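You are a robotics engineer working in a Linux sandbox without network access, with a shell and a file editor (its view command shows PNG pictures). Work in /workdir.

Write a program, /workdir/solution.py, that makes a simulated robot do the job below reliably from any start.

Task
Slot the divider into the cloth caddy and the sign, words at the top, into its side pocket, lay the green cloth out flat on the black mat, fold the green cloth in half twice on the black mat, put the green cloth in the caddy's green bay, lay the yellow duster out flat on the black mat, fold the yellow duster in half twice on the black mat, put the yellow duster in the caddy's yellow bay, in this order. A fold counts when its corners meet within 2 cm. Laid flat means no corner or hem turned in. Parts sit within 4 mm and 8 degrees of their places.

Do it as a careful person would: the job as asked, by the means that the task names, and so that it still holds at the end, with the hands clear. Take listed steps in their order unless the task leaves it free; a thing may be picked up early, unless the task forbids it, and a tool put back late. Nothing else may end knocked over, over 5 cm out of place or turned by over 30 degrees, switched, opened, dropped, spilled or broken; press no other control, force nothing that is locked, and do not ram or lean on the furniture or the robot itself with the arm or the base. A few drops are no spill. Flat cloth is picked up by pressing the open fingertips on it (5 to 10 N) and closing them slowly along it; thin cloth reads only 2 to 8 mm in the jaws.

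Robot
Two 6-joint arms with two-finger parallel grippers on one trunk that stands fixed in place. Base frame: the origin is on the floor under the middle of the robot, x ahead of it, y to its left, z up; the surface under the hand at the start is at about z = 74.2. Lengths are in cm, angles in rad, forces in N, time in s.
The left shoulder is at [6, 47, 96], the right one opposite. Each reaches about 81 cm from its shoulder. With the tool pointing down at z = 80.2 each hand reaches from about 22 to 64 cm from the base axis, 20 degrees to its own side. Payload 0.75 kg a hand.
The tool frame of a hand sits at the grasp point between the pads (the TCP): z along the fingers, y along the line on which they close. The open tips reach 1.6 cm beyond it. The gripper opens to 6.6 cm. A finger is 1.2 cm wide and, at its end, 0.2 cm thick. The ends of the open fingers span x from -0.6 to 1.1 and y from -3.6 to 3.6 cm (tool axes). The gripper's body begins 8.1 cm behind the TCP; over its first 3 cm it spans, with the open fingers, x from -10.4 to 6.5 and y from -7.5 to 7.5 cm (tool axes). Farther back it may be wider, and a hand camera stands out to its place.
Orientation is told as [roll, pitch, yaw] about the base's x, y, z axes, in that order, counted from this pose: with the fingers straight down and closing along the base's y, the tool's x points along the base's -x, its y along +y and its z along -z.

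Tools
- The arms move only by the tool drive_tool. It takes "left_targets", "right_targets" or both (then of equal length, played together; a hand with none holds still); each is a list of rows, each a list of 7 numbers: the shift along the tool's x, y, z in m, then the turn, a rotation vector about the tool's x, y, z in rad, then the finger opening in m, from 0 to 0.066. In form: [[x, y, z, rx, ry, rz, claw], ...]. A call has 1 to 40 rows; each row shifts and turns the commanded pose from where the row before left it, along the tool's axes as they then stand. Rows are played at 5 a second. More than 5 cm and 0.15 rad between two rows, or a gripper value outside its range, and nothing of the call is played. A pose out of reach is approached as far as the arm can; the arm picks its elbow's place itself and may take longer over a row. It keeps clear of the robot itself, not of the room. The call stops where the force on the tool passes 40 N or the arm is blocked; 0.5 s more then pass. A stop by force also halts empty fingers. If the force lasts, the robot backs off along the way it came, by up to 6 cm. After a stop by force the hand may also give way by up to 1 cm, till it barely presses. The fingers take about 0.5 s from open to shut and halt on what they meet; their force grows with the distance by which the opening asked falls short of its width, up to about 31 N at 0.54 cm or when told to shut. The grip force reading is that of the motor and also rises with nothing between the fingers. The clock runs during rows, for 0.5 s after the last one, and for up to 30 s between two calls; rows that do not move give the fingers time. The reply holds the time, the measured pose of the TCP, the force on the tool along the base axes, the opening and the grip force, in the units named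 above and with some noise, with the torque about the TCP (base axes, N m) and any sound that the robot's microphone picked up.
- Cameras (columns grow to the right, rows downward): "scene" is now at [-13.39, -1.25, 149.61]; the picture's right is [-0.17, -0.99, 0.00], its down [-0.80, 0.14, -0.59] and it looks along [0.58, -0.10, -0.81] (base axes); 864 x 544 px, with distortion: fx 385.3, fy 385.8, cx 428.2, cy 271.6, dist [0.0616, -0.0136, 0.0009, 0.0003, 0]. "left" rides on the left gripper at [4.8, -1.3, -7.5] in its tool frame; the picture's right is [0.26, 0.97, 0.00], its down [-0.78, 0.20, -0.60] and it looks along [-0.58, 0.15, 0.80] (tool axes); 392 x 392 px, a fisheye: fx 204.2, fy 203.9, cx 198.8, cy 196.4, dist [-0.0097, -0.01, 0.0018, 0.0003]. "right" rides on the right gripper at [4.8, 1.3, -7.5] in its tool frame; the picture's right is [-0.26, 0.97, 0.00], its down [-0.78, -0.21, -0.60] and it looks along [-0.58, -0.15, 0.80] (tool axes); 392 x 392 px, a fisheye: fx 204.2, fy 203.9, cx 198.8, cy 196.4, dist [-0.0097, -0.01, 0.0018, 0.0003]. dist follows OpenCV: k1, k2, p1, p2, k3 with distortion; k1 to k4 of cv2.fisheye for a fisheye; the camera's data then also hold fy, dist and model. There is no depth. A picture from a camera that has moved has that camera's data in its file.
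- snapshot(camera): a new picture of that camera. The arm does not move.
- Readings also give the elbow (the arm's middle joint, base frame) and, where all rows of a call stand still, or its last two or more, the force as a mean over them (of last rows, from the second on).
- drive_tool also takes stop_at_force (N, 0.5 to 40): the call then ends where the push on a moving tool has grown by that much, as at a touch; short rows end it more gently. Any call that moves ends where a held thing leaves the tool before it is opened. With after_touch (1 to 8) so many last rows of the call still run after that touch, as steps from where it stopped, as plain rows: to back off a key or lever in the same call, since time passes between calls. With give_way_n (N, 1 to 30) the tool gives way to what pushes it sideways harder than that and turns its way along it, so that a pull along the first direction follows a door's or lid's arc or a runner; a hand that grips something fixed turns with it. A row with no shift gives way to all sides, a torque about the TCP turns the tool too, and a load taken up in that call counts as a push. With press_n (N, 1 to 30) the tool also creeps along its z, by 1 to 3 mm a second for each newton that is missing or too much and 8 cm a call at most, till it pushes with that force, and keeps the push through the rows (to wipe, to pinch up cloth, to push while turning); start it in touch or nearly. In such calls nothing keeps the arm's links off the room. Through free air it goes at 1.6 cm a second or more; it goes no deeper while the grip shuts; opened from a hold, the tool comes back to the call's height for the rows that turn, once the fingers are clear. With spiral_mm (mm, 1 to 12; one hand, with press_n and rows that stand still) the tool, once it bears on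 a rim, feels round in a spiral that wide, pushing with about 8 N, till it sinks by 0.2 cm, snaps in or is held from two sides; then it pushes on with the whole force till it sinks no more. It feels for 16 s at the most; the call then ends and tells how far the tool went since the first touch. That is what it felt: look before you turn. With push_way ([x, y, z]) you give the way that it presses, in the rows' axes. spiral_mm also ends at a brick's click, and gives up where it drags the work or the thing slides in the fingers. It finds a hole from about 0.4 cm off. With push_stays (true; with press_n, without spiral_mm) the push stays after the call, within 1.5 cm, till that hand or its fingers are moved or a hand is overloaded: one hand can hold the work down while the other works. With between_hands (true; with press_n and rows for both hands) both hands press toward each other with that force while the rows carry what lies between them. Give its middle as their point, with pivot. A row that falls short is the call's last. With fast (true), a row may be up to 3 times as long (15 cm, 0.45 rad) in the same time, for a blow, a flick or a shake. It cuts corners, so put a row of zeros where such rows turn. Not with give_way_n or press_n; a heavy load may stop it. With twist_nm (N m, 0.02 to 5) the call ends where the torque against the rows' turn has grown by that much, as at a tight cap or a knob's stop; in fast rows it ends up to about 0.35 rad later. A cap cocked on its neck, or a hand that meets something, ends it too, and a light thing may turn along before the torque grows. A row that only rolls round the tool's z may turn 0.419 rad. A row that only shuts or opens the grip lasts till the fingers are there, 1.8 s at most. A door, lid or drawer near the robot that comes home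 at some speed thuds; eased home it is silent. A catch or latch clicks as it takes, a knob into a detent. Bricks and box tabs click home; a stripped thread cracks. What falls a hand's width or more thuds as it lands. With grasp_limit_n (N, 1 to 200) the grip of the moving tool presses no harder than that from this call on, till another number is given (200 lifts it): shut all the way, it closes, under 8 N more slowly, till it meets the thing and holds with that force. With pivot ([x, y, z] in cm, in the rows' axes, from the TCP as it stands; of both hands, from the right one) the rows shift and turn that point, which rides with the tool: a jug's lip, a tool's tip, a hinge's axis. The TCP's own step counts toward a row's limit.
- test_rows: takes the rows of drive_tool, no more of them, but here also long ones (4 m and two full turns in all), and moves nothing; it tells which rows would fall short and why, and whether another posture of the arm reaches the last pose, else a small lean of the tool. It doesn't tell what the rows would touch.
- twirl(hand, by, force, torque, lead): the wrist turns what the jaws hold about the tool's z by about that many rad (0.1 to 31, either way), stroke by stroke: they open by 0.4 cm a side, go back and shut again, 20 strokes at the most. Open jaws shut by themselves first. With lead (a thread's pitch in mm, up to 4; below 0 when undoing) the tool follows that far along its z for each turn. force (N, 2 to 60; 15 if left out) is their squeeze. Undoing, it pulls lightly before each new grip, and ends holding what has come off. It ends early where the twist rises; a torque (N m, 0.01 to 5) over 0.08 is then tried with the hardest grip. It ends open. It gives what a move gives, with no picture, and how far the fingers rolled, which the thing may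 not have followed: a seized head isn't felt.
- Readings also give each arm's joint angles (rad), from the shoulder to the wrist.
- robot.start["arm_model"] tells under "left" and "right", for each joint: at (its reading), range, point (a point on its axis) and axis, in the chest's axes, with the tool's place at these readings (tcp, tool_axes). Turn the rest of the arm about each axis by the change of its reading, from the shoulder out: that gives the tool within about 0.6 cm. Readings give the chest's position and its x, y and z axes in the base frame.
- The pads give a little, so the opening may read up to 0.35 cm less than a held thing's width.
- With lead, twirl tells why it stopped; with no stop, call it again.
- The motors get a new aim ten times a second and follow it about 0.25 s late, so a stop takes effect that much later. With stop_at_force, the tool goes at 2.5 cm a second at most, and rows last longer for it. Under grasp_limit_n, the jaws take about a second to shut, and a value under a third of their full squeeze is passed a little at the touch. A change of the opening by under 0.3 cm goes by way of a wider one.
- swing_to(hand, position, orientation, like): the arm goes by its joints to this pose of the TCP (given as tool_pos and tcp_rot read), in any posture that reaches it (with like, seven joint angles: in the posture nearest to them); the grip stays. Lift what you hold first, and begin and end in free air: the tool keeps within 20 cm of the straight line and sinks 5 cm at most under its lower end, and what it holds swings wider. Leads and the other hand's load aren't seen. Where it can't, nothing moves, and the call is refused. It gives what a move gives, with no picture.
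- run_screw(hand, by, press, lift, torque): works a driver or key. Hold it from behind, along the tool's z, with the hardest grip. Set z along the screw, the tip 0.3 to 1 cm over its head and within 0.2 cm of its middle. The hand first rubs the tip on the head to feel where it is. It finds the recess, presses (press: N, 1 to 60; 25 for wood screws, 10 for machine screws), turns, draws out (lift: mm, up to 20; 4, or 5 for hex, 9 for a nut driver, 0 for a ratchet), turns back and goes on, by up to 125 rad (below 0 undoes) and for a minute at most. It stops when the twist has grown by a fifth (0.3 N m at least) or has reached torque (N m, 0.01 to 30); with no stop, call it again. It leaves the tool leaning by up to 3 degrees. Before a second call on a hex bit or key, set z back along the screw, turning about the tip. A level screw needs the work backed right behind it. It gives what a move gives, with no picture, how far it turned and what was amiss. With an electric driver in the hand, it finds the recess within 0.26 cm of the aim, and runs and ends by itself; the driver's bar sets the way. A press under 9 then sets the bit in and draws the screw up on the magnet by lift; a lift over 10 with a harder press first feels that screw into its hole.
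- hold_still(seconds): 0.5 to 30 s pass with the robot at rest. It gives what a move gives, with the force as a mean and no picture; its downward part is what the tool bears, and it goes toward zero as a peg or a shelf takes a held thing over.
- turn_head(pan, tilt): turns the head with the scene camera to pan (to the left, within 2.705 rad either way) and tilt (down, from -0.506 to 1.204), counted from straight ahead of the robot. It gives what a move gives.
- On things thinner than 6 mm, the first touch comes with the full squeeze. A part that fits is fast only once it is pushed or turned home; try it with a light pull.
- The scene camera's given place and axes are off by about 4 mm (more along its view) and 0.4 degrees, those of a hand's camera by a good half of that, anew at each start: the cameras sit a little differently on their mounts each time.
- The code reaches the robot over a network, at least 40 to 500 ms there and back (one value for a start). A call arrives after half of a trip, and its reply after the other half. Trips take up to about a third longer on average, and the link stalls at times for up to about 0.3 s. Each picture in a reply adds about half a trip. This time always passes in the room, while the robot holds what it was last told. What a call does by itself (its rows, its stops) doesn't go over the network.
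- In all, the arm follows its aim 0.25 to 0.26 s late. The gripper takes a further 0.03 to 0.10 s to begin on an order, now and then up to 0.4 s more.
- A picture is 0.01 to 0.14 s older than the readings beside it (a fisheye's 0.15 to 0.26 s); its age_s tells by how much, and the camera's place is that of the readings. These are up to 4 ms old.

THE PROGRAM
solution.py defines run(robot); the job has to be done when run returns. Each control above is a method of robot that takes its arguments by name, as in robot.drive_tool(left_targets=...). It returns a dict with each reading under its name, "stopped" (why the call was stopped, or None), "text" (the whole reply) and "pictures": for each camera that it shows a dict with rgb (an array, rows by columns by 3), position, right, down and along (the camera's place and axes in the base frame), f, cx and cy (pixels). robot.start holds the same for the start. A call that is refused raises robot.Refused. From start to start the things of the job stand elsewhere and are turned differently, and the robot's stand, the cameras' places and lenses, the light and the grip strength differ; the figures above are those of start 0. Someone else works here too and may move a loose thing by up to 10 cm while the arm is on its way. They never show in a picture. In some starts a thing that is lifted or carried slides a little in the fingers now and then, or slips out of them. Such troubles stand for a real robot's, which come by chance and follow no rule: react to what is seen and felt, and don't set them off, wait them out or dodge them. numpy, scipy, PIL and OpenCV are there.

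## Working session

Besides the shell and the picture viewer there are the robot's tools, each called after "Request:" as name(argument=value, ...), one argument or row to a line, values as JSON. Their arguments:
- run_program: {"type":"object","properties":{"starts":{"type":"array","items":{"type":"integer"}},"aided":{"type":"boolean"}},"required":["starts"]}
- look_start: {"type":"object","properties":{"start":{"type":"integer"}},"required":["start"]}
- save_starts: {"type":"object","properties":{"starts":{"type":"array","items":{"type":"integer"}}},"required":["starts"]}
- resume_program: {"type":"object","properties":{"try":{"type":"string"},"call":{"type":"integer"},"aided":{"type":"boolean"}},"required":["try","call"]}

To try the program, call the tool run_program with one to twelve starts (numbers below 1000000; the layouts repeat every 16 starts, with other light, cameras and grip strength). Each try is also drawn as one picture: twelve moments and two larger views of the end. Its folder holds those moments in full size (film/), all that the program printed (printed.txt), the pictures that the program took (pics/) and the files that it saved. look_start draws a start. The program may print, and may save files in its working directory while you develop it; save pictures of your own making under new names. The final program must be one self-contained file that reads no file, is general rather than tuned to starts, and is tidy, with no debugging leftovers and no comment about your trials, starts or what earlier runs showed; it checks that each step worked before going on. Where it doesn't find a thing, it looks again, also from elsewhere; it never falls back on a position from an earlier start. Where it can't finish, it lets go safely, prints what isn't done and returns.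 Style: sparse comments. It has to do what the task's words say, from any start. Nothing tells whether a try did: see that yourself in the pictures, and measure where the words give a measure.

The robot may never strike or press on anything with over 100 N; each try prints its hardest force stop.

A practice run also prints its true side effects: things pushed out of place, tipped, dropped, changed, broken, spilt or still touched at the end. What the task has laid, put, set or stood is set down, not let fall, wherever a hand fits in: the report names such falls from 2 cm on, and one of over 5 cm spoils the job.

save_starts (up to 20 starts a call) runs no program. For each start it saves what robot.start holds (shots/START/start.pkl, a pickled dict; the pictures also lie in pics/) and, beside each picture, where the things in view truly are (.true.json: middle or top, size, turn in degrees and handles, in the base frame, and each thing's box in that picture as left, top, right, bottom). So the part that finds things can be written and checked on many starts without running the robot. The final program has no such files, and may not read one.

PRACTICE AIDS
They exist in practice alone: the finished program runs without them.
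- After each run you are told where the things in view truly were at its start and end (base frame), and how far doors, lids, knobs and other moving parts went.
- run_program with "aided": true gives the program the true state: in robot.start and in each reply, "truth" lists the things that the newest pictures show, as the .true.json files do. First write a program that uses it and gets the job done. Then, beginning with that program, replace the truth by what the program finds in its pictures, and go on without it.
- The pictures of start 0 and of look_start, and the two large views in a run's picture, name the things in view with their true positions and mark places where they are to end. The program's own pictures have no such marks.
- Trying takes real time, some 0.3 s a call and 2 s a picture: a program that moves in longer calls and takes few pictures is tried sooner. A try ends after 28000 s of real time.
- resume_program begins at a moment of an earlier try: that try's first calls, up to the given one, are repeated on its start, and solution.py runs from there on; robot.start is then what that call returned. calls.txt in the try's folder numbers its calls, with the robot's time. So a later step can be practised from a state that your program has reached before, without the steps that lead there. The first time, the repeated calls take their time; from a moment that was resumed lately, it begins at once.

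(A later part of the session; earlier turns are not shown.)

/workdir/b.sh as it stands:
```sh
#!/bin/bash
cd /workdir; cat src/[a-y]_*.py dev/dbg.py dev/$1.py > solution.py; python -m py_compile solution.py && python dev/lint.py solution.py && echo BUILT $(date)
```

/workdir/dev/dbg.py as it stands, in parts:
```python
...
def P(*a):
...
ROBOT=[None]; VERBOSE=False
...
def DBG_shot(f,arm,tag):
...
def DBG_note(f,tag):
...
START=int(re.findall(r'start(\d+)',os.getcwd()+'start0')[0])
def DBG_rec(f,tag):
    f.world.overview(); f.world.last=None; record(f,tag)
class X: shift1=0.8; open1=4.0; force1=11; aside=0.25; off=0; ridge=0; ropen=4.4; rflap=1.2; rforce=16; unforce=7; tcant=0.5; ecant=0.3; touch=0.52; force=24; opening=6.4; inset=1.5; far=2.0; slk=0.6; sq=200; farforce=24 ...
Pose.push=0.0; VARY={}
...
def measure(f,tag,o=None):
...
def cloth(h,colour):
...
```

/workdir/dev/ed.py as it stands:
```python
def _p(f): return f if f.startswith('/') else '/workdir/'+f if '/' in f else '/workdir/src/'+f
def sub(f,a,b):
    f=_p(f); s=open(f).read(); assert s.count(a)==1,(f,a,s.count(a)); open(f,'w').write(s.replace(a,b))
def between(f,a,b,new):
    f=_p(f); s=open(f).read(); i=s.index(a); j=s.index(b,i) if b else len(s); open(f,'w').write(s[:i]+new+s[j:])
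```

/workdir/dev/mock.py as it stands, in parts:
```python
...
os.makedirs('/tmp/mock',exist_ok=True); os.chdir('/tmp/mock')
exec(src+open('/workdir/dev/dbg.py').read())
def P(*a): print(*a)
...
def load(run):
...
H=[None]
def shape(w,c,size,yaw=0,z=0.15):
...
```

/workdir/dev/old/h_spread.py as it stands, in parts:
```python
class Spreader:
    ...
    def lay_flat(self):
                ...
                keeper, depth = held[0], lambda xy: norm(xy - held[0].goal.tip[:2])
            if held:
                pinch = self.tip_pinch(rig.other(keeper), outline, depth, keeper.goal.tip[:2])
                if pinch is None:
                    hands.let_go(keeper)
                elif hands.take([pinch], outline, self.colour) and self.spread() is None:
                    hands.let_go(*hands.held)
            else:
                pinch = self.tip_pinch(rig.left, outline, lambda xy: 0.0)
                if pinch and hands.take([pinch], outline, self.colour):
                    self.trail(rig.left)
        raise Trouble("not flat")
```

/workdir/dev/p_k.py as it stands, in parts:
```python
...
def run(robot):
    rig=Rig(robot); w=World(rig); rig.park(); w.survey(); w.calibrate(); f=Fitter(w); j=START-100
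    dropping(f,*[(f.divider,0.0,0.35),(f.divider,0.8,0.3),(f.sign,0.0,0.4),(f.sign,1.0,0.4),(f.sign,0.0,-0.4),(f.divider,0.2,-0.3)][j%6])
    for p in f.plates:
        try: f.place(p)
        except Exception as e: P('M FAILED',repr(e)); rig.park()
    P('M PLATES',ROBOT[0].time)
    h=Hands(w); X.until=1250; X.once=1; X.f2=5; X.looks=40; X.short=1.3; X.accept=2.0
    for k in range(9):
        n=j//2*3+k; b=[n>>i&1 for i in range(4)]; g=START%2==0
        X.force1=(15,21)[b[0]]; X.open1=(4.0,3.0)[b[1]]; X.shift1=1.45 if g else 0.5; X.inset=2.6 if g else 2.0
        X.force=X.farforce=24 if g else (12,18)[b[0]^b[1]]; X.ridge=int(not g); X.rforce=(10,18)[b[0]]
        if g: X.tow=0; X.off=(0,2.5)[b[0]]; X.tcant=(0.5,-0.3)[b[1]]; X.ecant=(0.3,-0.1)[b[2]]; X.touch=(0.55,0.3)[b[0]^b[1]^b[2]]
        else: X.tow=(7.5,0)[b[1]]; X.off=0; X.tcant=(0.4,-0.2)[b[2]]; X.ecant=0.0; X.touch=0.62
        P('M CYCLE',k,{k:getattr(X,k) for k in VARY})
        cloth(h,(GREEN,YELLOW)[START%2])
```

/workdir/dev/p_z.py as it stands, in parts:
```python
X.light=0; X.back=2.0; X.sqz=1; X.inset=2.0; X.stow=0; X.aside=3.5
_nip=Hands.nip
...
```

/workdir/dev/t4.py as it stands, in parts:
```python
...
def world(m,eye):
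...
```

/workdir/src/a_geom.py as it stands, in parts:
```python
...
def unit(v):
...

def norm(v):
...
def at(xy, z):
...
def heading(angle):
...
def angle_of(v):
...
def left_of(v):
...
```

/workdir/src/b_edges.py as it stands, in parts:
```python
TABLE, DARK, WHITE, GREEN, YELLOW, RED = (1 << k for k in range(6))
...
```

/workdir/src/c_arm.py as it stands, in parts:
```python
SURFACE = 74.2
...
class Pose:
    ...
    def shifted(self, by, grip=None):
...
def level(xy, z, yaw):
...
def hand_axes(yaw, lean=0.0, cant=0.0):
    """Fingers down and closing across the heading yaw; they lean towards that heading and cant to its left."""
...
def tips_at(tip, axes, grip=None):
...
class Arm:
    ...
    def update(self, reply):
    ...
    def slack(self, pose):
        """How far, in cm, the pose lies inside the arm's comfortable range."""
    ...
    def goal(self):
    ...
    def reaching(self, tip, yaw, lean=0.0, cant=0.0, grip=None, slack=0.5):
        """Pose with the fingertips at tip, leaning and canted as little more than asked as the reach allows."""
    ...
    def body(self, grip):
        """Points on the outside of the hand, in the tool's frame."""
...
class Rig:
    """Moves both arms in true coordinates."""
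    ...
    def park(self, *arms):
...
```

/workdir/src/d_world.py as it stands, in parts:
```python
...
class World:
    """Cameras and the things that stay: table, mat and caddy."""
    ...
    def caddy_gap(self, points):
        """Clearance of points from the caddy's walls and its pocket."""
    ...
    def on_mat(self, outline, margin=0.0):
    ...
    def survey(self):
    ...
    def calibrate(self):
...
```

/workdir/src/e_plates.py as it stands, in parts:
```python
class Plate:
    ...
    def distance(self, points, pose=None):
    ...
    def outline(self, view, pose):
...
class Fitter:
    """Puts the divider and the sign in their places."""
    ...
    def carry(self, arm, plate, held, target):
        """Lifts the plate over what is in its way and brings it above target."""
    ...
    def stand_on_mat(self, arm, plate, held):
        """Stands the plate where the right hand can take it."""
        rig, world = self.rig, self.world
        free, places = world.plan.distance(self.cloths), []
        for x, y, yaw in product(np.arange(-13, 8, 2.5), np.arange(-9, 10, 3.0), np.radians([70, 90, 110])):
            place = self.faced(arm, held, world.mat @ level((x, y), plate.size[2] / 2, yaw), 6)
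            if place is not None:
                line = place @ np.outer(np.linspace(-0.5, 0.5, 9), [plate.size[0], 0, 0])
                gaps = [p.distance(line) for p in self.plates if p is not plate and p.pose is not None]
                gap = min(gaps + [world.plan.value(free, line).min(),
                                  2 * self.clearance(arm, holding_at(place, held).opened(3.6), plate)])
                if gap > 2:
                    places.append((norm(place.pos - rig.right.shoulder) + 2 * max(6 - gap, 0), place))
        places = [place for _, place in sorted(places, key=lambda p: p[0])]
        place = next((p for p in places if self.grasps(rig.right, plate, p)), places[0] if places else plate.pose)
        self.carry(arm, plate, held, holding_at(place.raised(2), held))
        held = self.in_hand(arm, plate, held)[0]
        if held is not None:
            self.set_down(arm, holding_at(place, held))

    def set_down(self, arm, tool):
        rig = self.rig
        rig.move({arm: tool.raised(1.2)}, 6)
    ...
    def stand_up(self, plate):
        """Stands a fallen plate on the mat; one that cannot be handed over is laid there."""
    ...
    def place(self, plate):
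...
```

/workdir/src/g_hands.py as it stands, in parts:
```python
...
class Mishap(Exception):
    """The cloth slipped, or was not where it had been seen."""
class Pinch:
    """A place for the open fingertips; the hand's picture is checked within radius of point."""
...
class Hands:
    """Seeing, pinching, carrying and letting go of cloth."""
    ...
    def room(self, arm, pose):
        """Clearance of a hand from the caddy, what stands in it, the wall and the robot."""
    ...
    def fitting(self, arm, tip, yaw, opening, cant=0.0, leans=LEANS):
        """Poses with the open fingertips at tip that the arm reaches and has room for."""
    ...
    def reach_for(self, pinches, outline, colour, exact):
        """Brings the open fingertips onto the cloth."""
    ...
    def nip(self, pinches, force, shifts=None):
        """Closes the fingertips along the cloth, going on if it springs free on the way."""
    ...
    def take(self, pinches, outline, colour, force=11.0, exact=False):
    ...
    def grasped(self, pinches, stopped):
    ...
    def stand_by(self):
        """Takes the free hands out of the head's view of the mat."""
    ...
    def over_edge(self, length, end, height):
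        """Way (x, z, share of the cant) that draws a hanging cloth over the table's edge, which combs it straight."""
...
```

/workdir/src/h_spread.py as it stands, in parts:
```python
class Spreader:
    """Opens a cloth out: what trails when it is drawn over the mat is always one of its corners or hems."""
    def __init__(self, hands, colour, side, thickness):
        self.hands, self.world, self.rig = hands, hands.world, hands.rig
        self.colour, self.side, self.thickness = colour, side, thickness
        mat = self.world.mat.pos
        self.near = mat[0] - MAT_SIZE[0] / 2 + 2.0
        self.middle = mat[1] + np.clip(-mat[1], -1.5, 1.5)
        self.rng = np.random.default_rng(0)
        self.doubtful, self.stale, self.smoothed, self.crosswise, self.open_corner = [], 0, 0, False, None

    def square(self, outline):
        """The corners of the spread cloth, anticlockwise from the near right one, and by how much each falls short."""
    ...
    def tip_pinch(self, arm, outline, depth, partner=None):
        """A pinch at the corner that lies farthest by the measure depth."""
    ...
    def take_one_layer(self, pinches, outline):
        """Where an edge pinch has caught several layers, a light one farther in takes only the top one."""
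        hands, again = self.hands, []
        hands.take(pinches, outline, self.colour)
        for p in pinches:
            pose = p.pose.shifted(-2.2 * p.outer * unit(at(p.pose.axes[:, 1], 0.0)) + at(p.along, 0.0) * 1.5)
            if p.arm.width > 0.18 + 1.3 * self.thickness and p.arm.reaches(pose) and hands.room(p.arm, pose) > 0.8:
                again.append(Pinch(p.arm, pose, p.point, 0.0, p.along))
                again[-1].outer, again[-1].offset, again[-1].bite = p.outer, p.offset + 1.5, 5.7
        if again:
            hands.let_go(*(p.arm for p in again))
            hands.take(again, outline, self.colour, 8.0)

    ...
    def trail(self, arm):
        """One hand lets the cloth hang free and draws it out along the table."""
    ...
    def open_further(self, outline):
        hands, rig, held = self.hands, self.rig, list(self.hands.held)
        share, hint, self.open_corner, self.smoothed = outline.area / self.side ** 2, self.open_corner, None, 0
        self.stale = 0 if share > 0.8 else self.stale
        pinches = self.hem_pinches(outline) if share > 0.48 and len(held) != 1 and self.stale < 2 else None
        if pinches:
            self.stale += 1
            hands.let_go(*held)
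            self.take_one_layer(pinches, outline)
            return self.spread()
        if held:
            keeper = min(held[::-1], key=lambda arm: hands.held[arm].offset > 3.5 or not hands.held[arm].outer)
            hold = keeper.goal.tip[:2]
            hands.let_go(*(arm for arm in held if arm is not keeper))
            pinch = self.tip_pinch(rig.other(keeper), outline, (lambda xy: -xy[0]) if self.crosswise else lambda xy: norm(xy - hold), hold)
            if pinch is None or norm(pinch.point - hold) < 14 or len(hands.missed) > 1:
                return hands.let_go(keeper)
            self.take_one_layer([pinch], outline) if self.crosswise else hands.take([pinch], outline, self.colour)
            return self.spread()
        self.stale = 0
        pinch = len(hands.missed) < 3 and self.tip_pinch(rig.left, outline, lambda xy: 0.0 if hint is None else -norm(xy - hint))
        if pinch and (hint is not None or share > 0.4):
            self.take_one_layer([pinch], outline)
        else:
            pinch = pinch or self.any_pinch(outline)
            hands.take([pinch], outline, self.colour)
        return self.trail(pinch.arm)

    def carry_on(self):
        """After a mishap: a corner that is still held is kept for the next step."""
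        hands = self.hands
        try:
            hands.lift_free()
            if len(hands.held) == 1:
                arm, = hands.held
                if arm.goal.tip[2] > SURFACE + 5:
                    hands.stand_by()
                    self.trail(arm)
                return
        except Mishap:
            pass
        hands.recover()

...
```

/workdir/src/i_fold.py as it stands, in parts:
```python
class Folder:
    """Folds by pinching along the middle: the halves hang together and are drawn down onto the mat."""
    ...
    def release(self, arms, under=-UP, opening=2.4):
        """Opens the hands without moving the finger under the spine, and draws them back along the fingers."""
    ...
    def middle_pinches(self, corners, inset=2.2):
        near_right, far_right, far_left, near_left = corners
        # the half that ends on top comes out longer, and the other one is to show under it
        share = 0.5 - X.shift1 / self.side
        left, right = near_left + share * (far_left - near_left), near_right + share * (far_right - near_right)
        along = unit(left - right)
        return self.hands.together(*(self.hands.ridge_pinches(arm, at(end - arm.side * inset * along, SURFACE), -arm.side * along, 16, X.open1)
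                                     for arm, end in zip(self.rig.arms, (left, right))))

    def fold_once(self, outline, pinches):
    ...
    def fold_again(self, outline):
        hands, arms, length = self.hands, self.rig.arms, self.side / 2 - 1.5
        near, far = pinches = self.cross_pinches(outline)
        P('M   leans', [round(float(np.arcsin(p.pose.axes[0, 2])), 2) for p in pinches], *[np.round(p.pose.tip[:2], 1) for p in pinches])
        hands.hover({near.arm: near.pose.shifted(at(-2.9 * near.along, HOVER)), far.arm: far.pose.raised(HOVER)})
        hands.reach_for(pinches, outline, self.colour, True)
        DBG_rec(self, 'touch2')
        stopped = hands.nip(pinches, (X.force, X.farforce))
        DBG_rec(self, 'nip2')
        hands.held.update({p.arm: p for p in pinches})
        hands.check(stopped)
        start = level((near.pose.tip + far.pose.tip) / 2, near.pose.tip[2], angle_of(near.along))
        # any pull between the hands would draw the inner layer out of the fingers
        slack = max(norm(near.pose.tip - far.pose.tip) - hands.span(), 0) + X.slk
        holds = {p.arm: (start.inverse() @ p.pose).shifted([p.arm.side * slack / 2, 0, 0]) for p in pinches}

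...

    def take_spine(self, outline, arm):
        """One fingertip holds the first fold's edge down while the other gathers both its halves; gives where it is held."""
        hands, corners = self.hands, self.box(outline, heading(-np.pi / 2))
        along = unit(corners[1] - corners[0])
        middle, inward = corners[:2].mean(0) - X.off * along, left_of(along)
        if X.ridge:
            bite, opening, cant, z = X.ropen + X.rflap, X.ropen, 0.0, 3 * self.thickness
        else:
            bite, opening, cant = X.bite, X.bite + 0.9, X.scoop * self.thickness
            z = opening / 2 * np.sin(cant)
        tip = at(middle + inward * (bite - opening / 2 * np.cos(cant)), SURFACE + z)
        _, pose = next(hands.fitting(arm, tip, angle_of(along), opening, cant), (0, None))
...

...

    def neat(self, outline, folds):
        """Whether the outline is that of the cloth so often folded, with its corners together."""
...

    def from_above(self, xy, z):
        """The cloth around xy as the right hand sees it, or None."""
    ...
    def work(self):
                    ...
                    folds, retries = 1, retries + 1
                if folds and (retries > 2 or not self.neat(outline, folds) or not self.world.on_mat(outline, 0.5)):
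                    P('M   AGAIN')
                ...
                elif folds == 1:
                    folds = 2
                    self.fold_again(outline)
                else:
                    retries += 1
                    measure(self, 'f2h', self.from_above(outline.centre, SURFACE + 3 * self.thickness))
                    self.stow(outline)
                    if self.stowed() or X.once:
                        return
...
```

```bash
cd /workdir && mkdir -p dev/old/src_0740 && cp src/*.py dev/old/src_0740/ && cat > /tmp/e1.py <<'EOF'
exec(open('/workdir/dev/ed.py').read())
sub('e_plates.py','''                if held is not None:
                    self.stand_on_mat(arm, plate, held)
            rig.park()''','''                if held is not None:
                    self.stand_on_mat(arm, plate, held)
                elif plate.pose is not None and plate.pose.axes[2, 2] < 0.8:
                    self.stand_up(plate)
            rig.park()''')
sub('h_spread.py','''            hands.take(again, outline, self.colour, 8.0)''','''            hands.take(again, outline, self.colour, 8.0 + 2 * (self.share > 0.8))''')
sub('h_spread.py','''        self.doubtful, self.stale, self.smoothed, self.crosswise, self.open_corner = [], 0, 0, False, None''','''        self.doubtful, self.share, self.stale, self.smoothed, self.crosswise = [], 0.0, 0, 0, False''')
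sub('h_spread.py','''        share, hint, self.open_corner, self.smoothed = outline.area / self.side ** 2, self.open_corner, None, 0
''','''        self.share = share = outline.area / self.side ** 2
        self.smoothed = 0
''')
sub('h_spread.py','''self.tip_pinch(rig.left, outline, lambda xy: 0.0 if hint is None else -norm(xy - hint))
        if pinch and (hint is not None or share > 0.4):''','''self.tip_pinch(rig.left, outline, lambda xy: 0.0)
        if pinch and share > 0.4:''')
sub('h_spread.py','''                if arm.goal.tip[2] > SURFACE + 5:
                    hands.stand_by()
                    self.trail(arm)
                return''','''                if arm.goal.tip[2] > SURFACE + 5:
                    hands.stand_by()
                    return self.trail(arm)
                if self.share < 0.6:
                    return''')
sub('i_fold.py','share = 0.5 - X.shift1 / self.side','share = 0.5 - (0.3 + 0.7 * self.thickness) / self.side')
sub('i_fold.py','(X.force, X.farforce)','6 + 53 * self.thickness')
between('i_fold.py','    def take_spine','    def neat','''    def take_vertex(self, outline, arm):
        """Where the two folds meet, one fingertip holds the cloth down while the other gathers all its layers."""
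        hands, corners = self.hands, cv2.boxPoints(cv2.minAreaRect(outline.points.astype(np.float32)))
        vertex = max(corners, key=lambda p: p @ self.outward)
        inward = unit(corners.mean(0) - vertex)
        rim, opening, cant = outline.rim(vertex, inward), X.vbite + 1.1, X.scoop * self.thickness
        if rim is None:
            raise Mishap("the folds do not meet")
        tip = at(rim + inward * (X.vbite - opening / 2 * np.cos(cant)), SURFACE + opening / 2 * np.sin(cant))
        _, pose = next(hands.fitting(arm, tip, angle_of(-left_of(inward)), opening, cant), (0, None))
        if pose is None:
            raise Mishap("the cloth is out of reach")
        pinch = Pinch(arm, pose, rim, 12)
        hands.reach_for([pinch], outline, self.colour, False)
        DBG_shot(self, arm, 're1')
        stopped = hands.nip([pinch], X.scforce, {arm: at(-inward * np.cos(cant), np.sin(cant)) / 2})
        DBG_shot(self, arm, 're2'); DBG_rec(self, 'nip3')
        hands.grasped([pinch], stopped)
        P('M   vertex', arm.width, round(norm(rim - vertex), 1))
        return inward

    def relay(self, outline, comb):
        hands, arm, height = self.hands, self.rig.right, 1.3 + 2 * self.thickness
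        inward, length = self.take_vertex(outline, arm), 19.8 - X.vbite
        here, my = arm.goal, self.world.mat.pos[1]
        up = arm.reaching(at(here.tip[:2] + 0.7 * length * inward, SURFACE + length + 4), here.facing, 0.1, 0.0, 0.0)
        if comb:
            self.outward = heading(0.0)
            path = [arm.reaching(np.array([x, my - 5, z]), np.pi / 2, 0.1, 0.5 * cant - 0.2 * (x > 45), 0.0)
                    for x, z, cant in hands.over_edge(length, self.spreader.near + length + 1, height)]
        else:
            self.outward = heading(-np.pi / 4)
            frame = level((46, my - 9), SURFACE, np.pi / 4)
            path = [arm.reaching(frame @ [0, y, z], frame.yaw, 0.1, cant, 0.0) for y, z, cant in (
                (length + 4, length + 3, 0.0), (length - 1, length - 2, 0.3), (0.6 * length, 0.58 * length, 0.5), (0.3 * length, 0.25 * length, 0.5), (0, height, X.ecant))]
        hands.carry({arm: [up, path[0]]}, 10, rest=5)
        DBG_note(self, 'hang3')
        hands.carry({arm: path[1:]}, 9, rest=1)
        DBG_note(self, 'laid3')
        self.release([arm], under=at(self.outward, 0.0))

    def stow(self, outline):
        """Draws the cloth over a corner of its bay's rim and down into the bay."""
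        hands, arm, height = self.hands, self.rig.right, 1.3 + 2 * self.thickness
        inward, length = self.take_vertex(outline, arm), 19.8 - X.vbite
        here, bay = arm.goal, self.world.bay(self.colour) @ level((0, 0), 0.0, np.pi / 4)
        end, top = X.vend + X.vbite, X.top or length + 4
        path = [arm.reaching(at(here.tip[:2] + 0.03 * top ** 2 * inward, SURFACE + top), here.facing, 0.1, 0.0, 0.0)]
        path += [arm.reaching(bay @ [0, y, z], bay.yaw, 0.1, cant, 0.0) for y, z, cant in (
            (18, top, 0.2), (11, X.tow, X.tcant), (end + 0.55 * length, 0.7 * X.tow, X.tcant), (end + 0.2 * length, 5, X.tcant), (end, height, X.ecant))]
        P('M   stow', 'room', [round(hands.room(arm, p), 1) for p in path])
        hands.carry({arm: path[:2]}, 10, rest=3)
        DBG_note(self, 'hang3')
        hands.carry({arm: path[2:]}, 8, rest=1)
        DBG_note(self, 'laid3')
        self.release([arm], under=-bay.axes[:, 1])

''')
sub('i_fold.py','''                    measure(self, 'f2h', self.from_above(outline.centre, SURFACE + 3 * self.thickness))
                    self.stow(outline)
''','''                    above = self.from_above(outline.centre, SURFACE + 3 * self.thickness) or outline
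                    measure(self, 'f2h', above)
                    if X.ops:
                        op, retries = X.ops.pop(0), 0
                        P('M   OP', op)
                        self.relay(above, op)
                        continue
                    self.stow(above)
''')
sub('i_fold.py','''                    folds = 2
                    self.fold_again(outline)''','''                    folds, self.outward = 2, heading(-np.pi / 4)
                    self.fold_again(outline)''')
sub('dev/dbg.py','class X: shift1=0.8;','class X: vbite=3.6; vend=-10.0; top=0; ops=[];')
sub('dev/dbg.py','aside=0.25','aside=0.2'); sub('dev/dbg.py','inset=1.5','inset=2.0'); sub('dev/dbg.py','tow=7.5','tow=10'); sub('dev/dbg.py','short=1.0','short=1.3'); sub('dev/dbg.py','accept=2.2','accept=2.0')
EOF
python /tmp/e1.py && cat > dev/t_m.py <<'EOF'
exec(open('/workdir/dev/mock.py').read())
Rig.settle=lambda *a,**k:None
for run,dy in (('025_start34',0),('025_start48',-1.5),('025_start40',0)):
  for colour in (GREEN,YELLOW):
    g=colour==GREEN
    w=load(run); w.mat=w.mat.shifted([0,dy,0]); w.caddy=w.caddy.shifted([0,dy,0]); h=H[0]=Hands(w); sp=Spreader(h,colour,28.0,0.3 if colour==GREEN else 0.15); f=Folder(sp); my=w.mat.pos[1]
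    print('==',run,colour,w.mat.pos)
    o=shape(w,(44.3,sp.middle),(28,28),0.03)
    h.stand_by(); f.fold_once(o,f.middle_pinches(sp.square(o)[0])); y=(w.rig.left.goal.tip[1]+w.rig.right.goal.tip[1])/2; x=w.rig.left.goal.tip[0]; print('mid',x,y)
    h.stand_by(); f.fold_again(shape(w,(x-5.7-0.2*g,y+0.3),(14.5+0.5*g,28),0.02)); y=(w.rig.left.goal.tip[1]+w.rig.right.goal.tip[1])/2
    x=w.rig.right.goal.tip[0]; print("endx",x,y)
    for X.top,X.tow in ((0,14),(10,9)):
        f.outward=heading(-np.pi/4)
        h.stand_by(); f.stow(shape(w,(x-4,y-0.3),(15,14.5)))
    h.stand_by(); f.relay(shape(w,(x-4,y-0.3),(15,14.5)),1); c=w.rig.right.goal.tip[:2]+(-6,0); print(c)
    h.stand_by(); f.stow(shape(w,c,(15,14.5),np.pi/4))
    h.stand_by(); f.relay(shape(w,c,(15,14.5),np.pi/4),0); c=w.rig.right.goal.tip[:2]+(-4,4); print(c)
    h.stand_by(); f.relay(shape(w,c,(15,14.5),0),1)
    w.rig.park()
EOF
python dev/t_m.py 2>&1 | grep -v -e locate -e pinched -e touch -e square -e leans -e cross | head -120
```

```text
== 025_start34 8 [47.42  3.94 74.2 ]
mid 42.644923616412754 0.04109419634388356
   BAD 17 {'gap': 0.2} [array([28.26, -0.6 , 79.5 ]), array([42.36, -0.15, 79.5 ])] ['carry', 'hover', 'fold_again']
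M   bar 42.91910412886641 0.12 -1.5595000190520039
endx 42.30467593900565 -0.3741762445679102
M   vertex 0.9 0.1
M   stow room [16.1, 10.0, 10.3, 8.5, 2.6, 0.2]
   BAD 22 {'right room': 0.2} [array([ 42.61, -30.15,  76.3 ])] ['carry', 'stow', '<module>']
   BAD 8 {'right room': 0.2} [array([ 42.35, -30.45,  83.46])] ['insist', 'release', 'stow']
M   vertex 0.9 0.1
M   stow room [13.7, 4.1, 5.3, 5.7, 2.6, 0.2]
   BAD 19 {'right room': 0.2} [array([ 42.61, -30.15,  76.3 ])] ['carry', 'stow', '<module>']
   BAD 8 {'right room': 0.2} [array([ 42.35, -30.45,  83.46])] ['insist', 'release', 'stow']
M   vertex 0.9 0.1
[40.31 -2.24]
Traceback (most recent call last):
  File "/workdir/dev/t_m.py", line 16, in <module>
    h.stand_by(); f.stow(shape(w,c,(15,14.5),np.pi/4))
                  ~~~~~~^^^^^^^^^^^^^^^^^^^^^^^^^^^^^^
  File "<string>", line 2013, in stow
  File "<string>", line 1980, in take_vertex
Mishap: the cloth is out of reach
```

```bash
cd /workdir && cat > /tmp/e2.py <<'EOF'
exec(open('/workdir/dev/ed.py').read())
sub('i_fold.py','np.array([x, my - 5, z])','np.array([x, max(my - 8, -9), z])')
sub('i_fold.py','self.spreader.near + length + 1, height','self.spreader.near + length - 1.5, height')
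sub('i_fold.py','not self.world.on_mat(outline, 0.5)):','not self.world.on_mat(outline, 0.5 + 3 * (folds == 2))):')
sub('i_fold.py','''[round(hands.room(arm, p), 1) for p in path])''','''[round(hands.room(arm, p), 1) for p in path], path[-1].axes[:, 2])''')
EOF
python /tmp/e2.py; cat >> dev/t_m.py <<'EOF'
arm=w.rig.right
for colour in (GREEN,YELLOW):
  bay=w.bay(colour)@level((0,0),0,np.pi/4)
  for lean in (-0.15,0,0.1,0.25):
    for cant in (0,0.15,0.3):
        p=tips_at(bay@[0,-6.4,1.9 if colour==GREEN else 1.6],hand_axes(bay.yaw,lean,cant),0.0); pts=p@arm.body(0.9)
        print(colour,lean,cant,round(arm.slack(p),1),[round(pl.distance(pts,w.caddy@pl.seat),1) for pl in w.fitted],round(w.caddy_gap(pts),1))
EOF
python dev/t_m.py 2>&1 | grep -v -e locate -e pinched -e touch -e square -e leans -e cross -e vertex| head -150
```

```text
== 025_start34 8 [47.42  3.94 74.2 ]
mid 42.644923616412754 0.04109419634388356
   BAD 17 {'gap': 0.2} [array([28.26, -0.6 , 79.5 ]), array([42.36, -0.15, 79.5 ])] ['carry', 'hover', 'fold_again']
M   bar 42.91910412886641 0.12 -1.5595000190520039
endx 42.30467593900565 -0.3741762445679102
M   stow room [16.1, 10.0, 10.3, 8.5, 2.6, 0.2] [-0.14  0.28 -0.95]
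   BAD 22 {'right room': 0.2} [array([ 42.61, -30.15,  76.3 ])] ['carry', 'stow', '<module>']
   BAD 8 {'right room': 0.2} [array([ 42.35, -30.45,  83.46])] ['insist', 'release', 'stow']
M   stow room [13.7, 4.1, 5.3, 5.7, 2.6, 0.2] [-0.14  0.28 -0.95]
   BAD 19 {'right room': 0.2} [array([ 42.61, -30.15,  76.3 ])] ['carry', 'stow', '<module>']
   BAD 8 {'right room': 0.2} [array([ 42.35, -30.45,  83.46])] ['insist', 'release', 'stow']
[38.23 -4.46]
   BAD 10 {'right slack': 0.2} [array([ 36.42, -36.  ,  93.2 ])] ['carry', 'hover', 'stand_by']
M   stow room [12.9, 4.1, 5.3, 5.7, 2.6, 0.2] [-0.14  0.28 -0.95]
   BAD 19 {'right room': 0.2} [array([ 42.61, -30.15,  76.3 ])] ['carry', 'stow', '<module>']
   BAD 8 {'right room': 0.2} [array([ 42.35, -30.45,  83.46])] ['insist', 'release', 'stow']
[41.74 -1.36]
   BAD 16 {'right slack': 0.2} [array([ 26.99,  44.  , 100.6 ]), array([ 26.99, -44.  , 100.6 ])] ['park', '<module>']
== 025_start34 16 [47.42  3.94 74.2 ]
mid 42.64492368735189 0.04109418891322125
   BAD 17 {'right slack': 0.2} [array([28.76, -0.28, 79.35]), array([42.35,  0.16, 79.35])] ['carry', 'hover', 'fold_again']
M   bar 42.91910412886641 0.12 -1.5595000190520039
endx 42.30467044859635 -0.24117108733851733
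M   stow room [16.1, 15.7, 8.9, 8.0, 3.9, 1.1] [-0.06  0.35 -0.94]
M   stow room [13.9, 6.5, 4.0, 6.8, 3.9, 1.1] [-0.06  0.35 -0.94]
[38.62 -5.05]
   BAD 12 {'right slack': 0.3} [array([47.7 , -4.89, 79.52])] ['carry', 'hover', 'reach_for']
M   stow room [12.4, 6.5, 4.0, 6.8, 3.9, 1.1] [-0.06  0.35 -0.94]
   BAD 12 {'right slack': 0.3} [array([47.7 , -4.89, 79.52])] ['carry', 'hover', 'reach_for']
[41.74 -1.36]
== 025_start48 8 [48.32 -6.8  74.2 ]
mid 44.19409122152208 -3.8047278737174928
   BAD 16 {'gap': 0.2} [array([29.77, -4.63, 79.5 ]), array([43.86, -4.18, 79.5 ])] ['carry', 'hover', 'fold_again']
M   bar 43.818377420399926 0.35 -4.0
endx 44.15370235797932 -2.8148183515607013
M   stow room [17.6, 10.8, 10.3, 8.5, 2.6, 0.2] [-0.14  0.28 -0.95]
   BAD 22 {'right room': 0.2} [array([ 43.56, -40.79,  76.3 ])] ['carry', 'stow', '<module>']
   BAD 8 {'right room': 0.2} [array([ 43.3 , -41.09,  83.46])] ['insist', 'release', 'stow']
M   stow room [19.3, 4.9, 5.3, 5.7, 2.6, 0.2] [-0.14  0.28 -0.95]
   BAD 19 {'right room': 0.2} [array([ 43.56, -40.79,  76.3 ])] ['carry', 'stow', '<module>']
   BAD 8 {'right room': 0.2} [array([ 43.3 , -41.09,  83.46])] ['insist', 'release', 'stow']
[39.55 -9.4 ]
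M   stow room [16.7, 4.9, 5.3, 5.7, 2.6, 0.2] [-0.14  0.28 -0.95]
   BAD 19 {'right room': 0.2} [array([ 43.56, -40.79,  76.3 ])] ['carry', 'stow', '<module>']
   BAD 8 {'right room': 0.2} [array([ 43.3 , -41.09,  83.46])] ['insist', 'release', 'stow']
[ 41.74 -12.1 ]
== 025_start48 16 [48.32 -6.8  74.2 ]
mid 44.19409130052243 -3.804727845725595
M   bar 43.818377420399926 0.35 -4.0
endx 44.156620391778944 -2.9544017649635874
M   stow room [17.6, 15.7, 8.9, 8.0, 4.0, 1.2] [-0.1   0.31 -0.94]
M   stow room [19.3, 6.5, 4.0, 6.8, 4.0, 1.2] [-0.1   0.31 -0.94]
[39.55 -9.4 ]
M   stow room [16.7, 6.5, 4.0, 6.8, 4.0, 1.2] [-0.1   0.31 -0.94]
[ 41.74 -12.1 ]
== 025_start40 8 [46.97 -0.59 74.2 ]
mid 42.45472175629433 -3.900927870331503
M   bar 42.46573100133288 0.35 -4.0
endx 42.80069681921865 -2.813380430874985
   BAD 26 {'right slack': 0.1} [array([35.97, 36.  , 93.2 ]), array([ 35.97, -36.  ,  93.2 ])] ['carry', 'hover', 'stand_by']
M   stow room [16.4, 9.7, 10.3, 8.5, 2.6, 0.2] [-0.14  0.28 -0.95]
   BAD 22 {'right room': 0.2} [array([ 42.4 , -34.74,  76.3 ])] ['carry', 'stow', '<module>']
   BAD 8 {'right room': 0.2} [array([ 42.14, -35.05,  83.46])] ['insist', 'release', 'stow']
M   stow room [15.7, 3.7, 5.3, 5.7, 2.6, 0.2] [-0.14  0.28 -0.95]
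   BAD 19 {'right room': 0.2} [array([ 42.4 , -34.74,  76.3 ])] ['carry', 'stow', '<module>']
   BAD 8 {'right room': 0.2} [array([ 42.14, -35.05,  83.46])] ['insist', 'release', 'stow']
[38.61 -8.99]
   BAD 11 {'right slack': 0.3} [array([ 35.97, -36.  ,  93.2 ])] ['carry', 'hover', 'stand_by']
M   stow room [12.9, 3.7, 5.3, 5.7, 2.6, 0.2] [-0.14  0.28 -0.95]
   BAD 19 {'right room': 0.2} [array([ 42.4 , -34.74,  76.3 ])] ['carry', 'stow', '<module>']
   BAD 8 {'right room': 0.2} [array([ 42.14, -35.05,  83.46])] ['insist', 'release', 'stow']
[41.74 -5.89]
== 025_start40 16 [46.97 -0.59 74.2 ]
mid 42.454721835249416 -3.900927871726034
M   bar 42.46573100133288 0.35 -4.0
endx 42.80403317865908 -2.9532275603665803
M   stow room [16.4, 15.7, 8.9, 7.8, 4.0, 1.2] [-0.1   0.31 -0.94]
M   stow room [15.5, 6.5, 4.0, 6.8, 4.0, 1.2] [-0.1   0.31 -0.94]
[38.97 -9.58]
M   stow room [12.3, 6.5, 4.0, 6.8, 4.0, 1.2] [-0.1   0.31 -0.94]
[41.74 -5.89]
8 -0.15 0 6.4 [1.3, 1.8] 2.7
8 -0.15 0.15 6.4 [0.7, 0.8] 2.2
8 -0.15 0.3 6.3 [-0.0, 0.1] 1.8
8 0 0 5.7 [1.8, 1.3] 2.4
8 0 0.15 6.3 [1.0, 0.2] 1.9
8 0 0.3 6.0 [0.3, -0.5] 1.4
8 0.1 0 4.2 [2.1, 1.3] 2.1
8 0.1 0.15 5.7 [1.3, 0.4] 1.7
8 0.1 0.3 5.8 [0.5, -0.1] 1.2
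8 0.25 0 2.0 [2.5, 1.6] 1.7
8 0.25 0.15 3.9 [1.7, 1.0] 1.3
8 0.25 0.3 5.0 [1.0, 0.6] 0.9
16 -0.15 0 -0.0 [9.6, 7.8] 1.7
16 -0.15 0.15 -2.1 [10.6, 8.3] 1.3
16 -0.15 0.3 -3.2 [11.5, 9.0] 0.9
16 0 0 2.1 [8.4, 6.3] 2.1
16 0 0.15 0.9 [9.3, 6.9] 1.6
16 0 0.3 -2.2 [10.1, 7.6] 1.2
16 0.1 0 3.1 [7.6, 5.4] 1.9
16 0.1 0.15 2.0 [8.4, 6.0] 1.5
16 0.1 0.3 0.6 [9.2, 6.7] 1.1
16 0.25 0 4.1 [6.4, 4.1] 1.6
16 0.25 0.15 3.2 [7.2, 4.7] 1.2
16 0.25 0.3 2.1 [7.9, 5.4] 0.9
```

```bash
cd /workdir && cat > /tmp/e3.py <<'EOF'
exec(open('/workdir/dev/ed.py').read())
sub('i_fold.py','bay.yaw, 0.1, cant, 0.0) for y, z, cant in (','bay.yaw, 0.15, cant, 0.0) for y, z, cant in (')
sub('i_fold.py','(end + 0.2 * length, 5, X.tcant), (end, height, X.ecant))]','(end + 0.2 * length, 5, 0.6 * X.tcant), (end, height, 0.08))]')
EOF
python /tmp/e3.py; cat > dev/p_k.py <<'EOF'
VARY.update(vbite=0,top=0,tow=0,tcant=0,scforce=0)
@guarded
def run(robot):
    rig=Rig(robot); w=World(rig); rig.park(); w.survey(); w.calibrate(); f=Fitter(w); j=START-112
    for p in f.plates:
        try: f.place(p)
        except Exception as e: P('M FAILED',repr(e)); rig.park()
    P('M PLATES',ROBOT[0].time)
    h=Hands(w); X.until=1250; X.once=1; X.f2=5; X.looks=40
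    for k in range(9):
        n=j+k//2*7
        X.ops=[[],[0,1],[1,0]][n%3]; X.top,X.tow=((0,13),(10,9))[n//3%2]; X.vbite=(3.2,4.2)[n//6%2]; X.tcant=0.4
        P('M CYCLE',k,X.ops,{k:getattr(X,k) for k in VARY})
        cloth(h,(GREEN,YELLOW)[k%2])
EOF
./b.sh p_k; python dev/t_m.py 2>&1 | grep -e room -e Error -e Mishap | sort | uniq -c | sort -rn | head
```

```text
BUILT       1 M   stow room [19.3, 6.5, 3.9, 6.8, 5.0, 1.9] [ 0.05  0.16 -0.99]
      1 M   stow room [19.3, 4.6, 5.3, 5.9, 3.9, 1.2] [ 0.05  0.16 -0.99]
      1 M   stow room [17.6, 15.7, 8.9, 8.2, 5.0, 1.9] [ 0.05  0.16 -0.99]
      1 M   stow room [17.6, 10.8, 10.2, 8.5, 3.9, 1.2] [ 0.05  0.16 -0.99]
      1 M   stow room [16.7, 6.5, 3.9, 6.8, 5.0, 1.9] [ 0.05  0.16 -0.99]
      1 M   stow room [16.7, 4.6, 5.3, 5.9, 3.9, 1.2] [ 0.05  0.16 -0.99]
      1 M   stow room [16.4, 9.6, 10.2, 8.5, 3.9, 1.2] [ 0.05  0.16 -0.99]
      1 M   stow room [16.4, 15.7, 8.9, 8.2, 5.0, 1.9] [ 0.05  0.16 -0.99]
      1 M   stow room [16.1, 15.7, 8.9, 8.2, 5.0, 1.9] [ 0.05  0.16 -0.99]
      1 M   stow room [16.1, 10.0, 10.2, 8.5, 3.9, 1.2] [ 0.05  0.16 -0.99]
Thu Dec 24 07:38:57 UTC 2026
```

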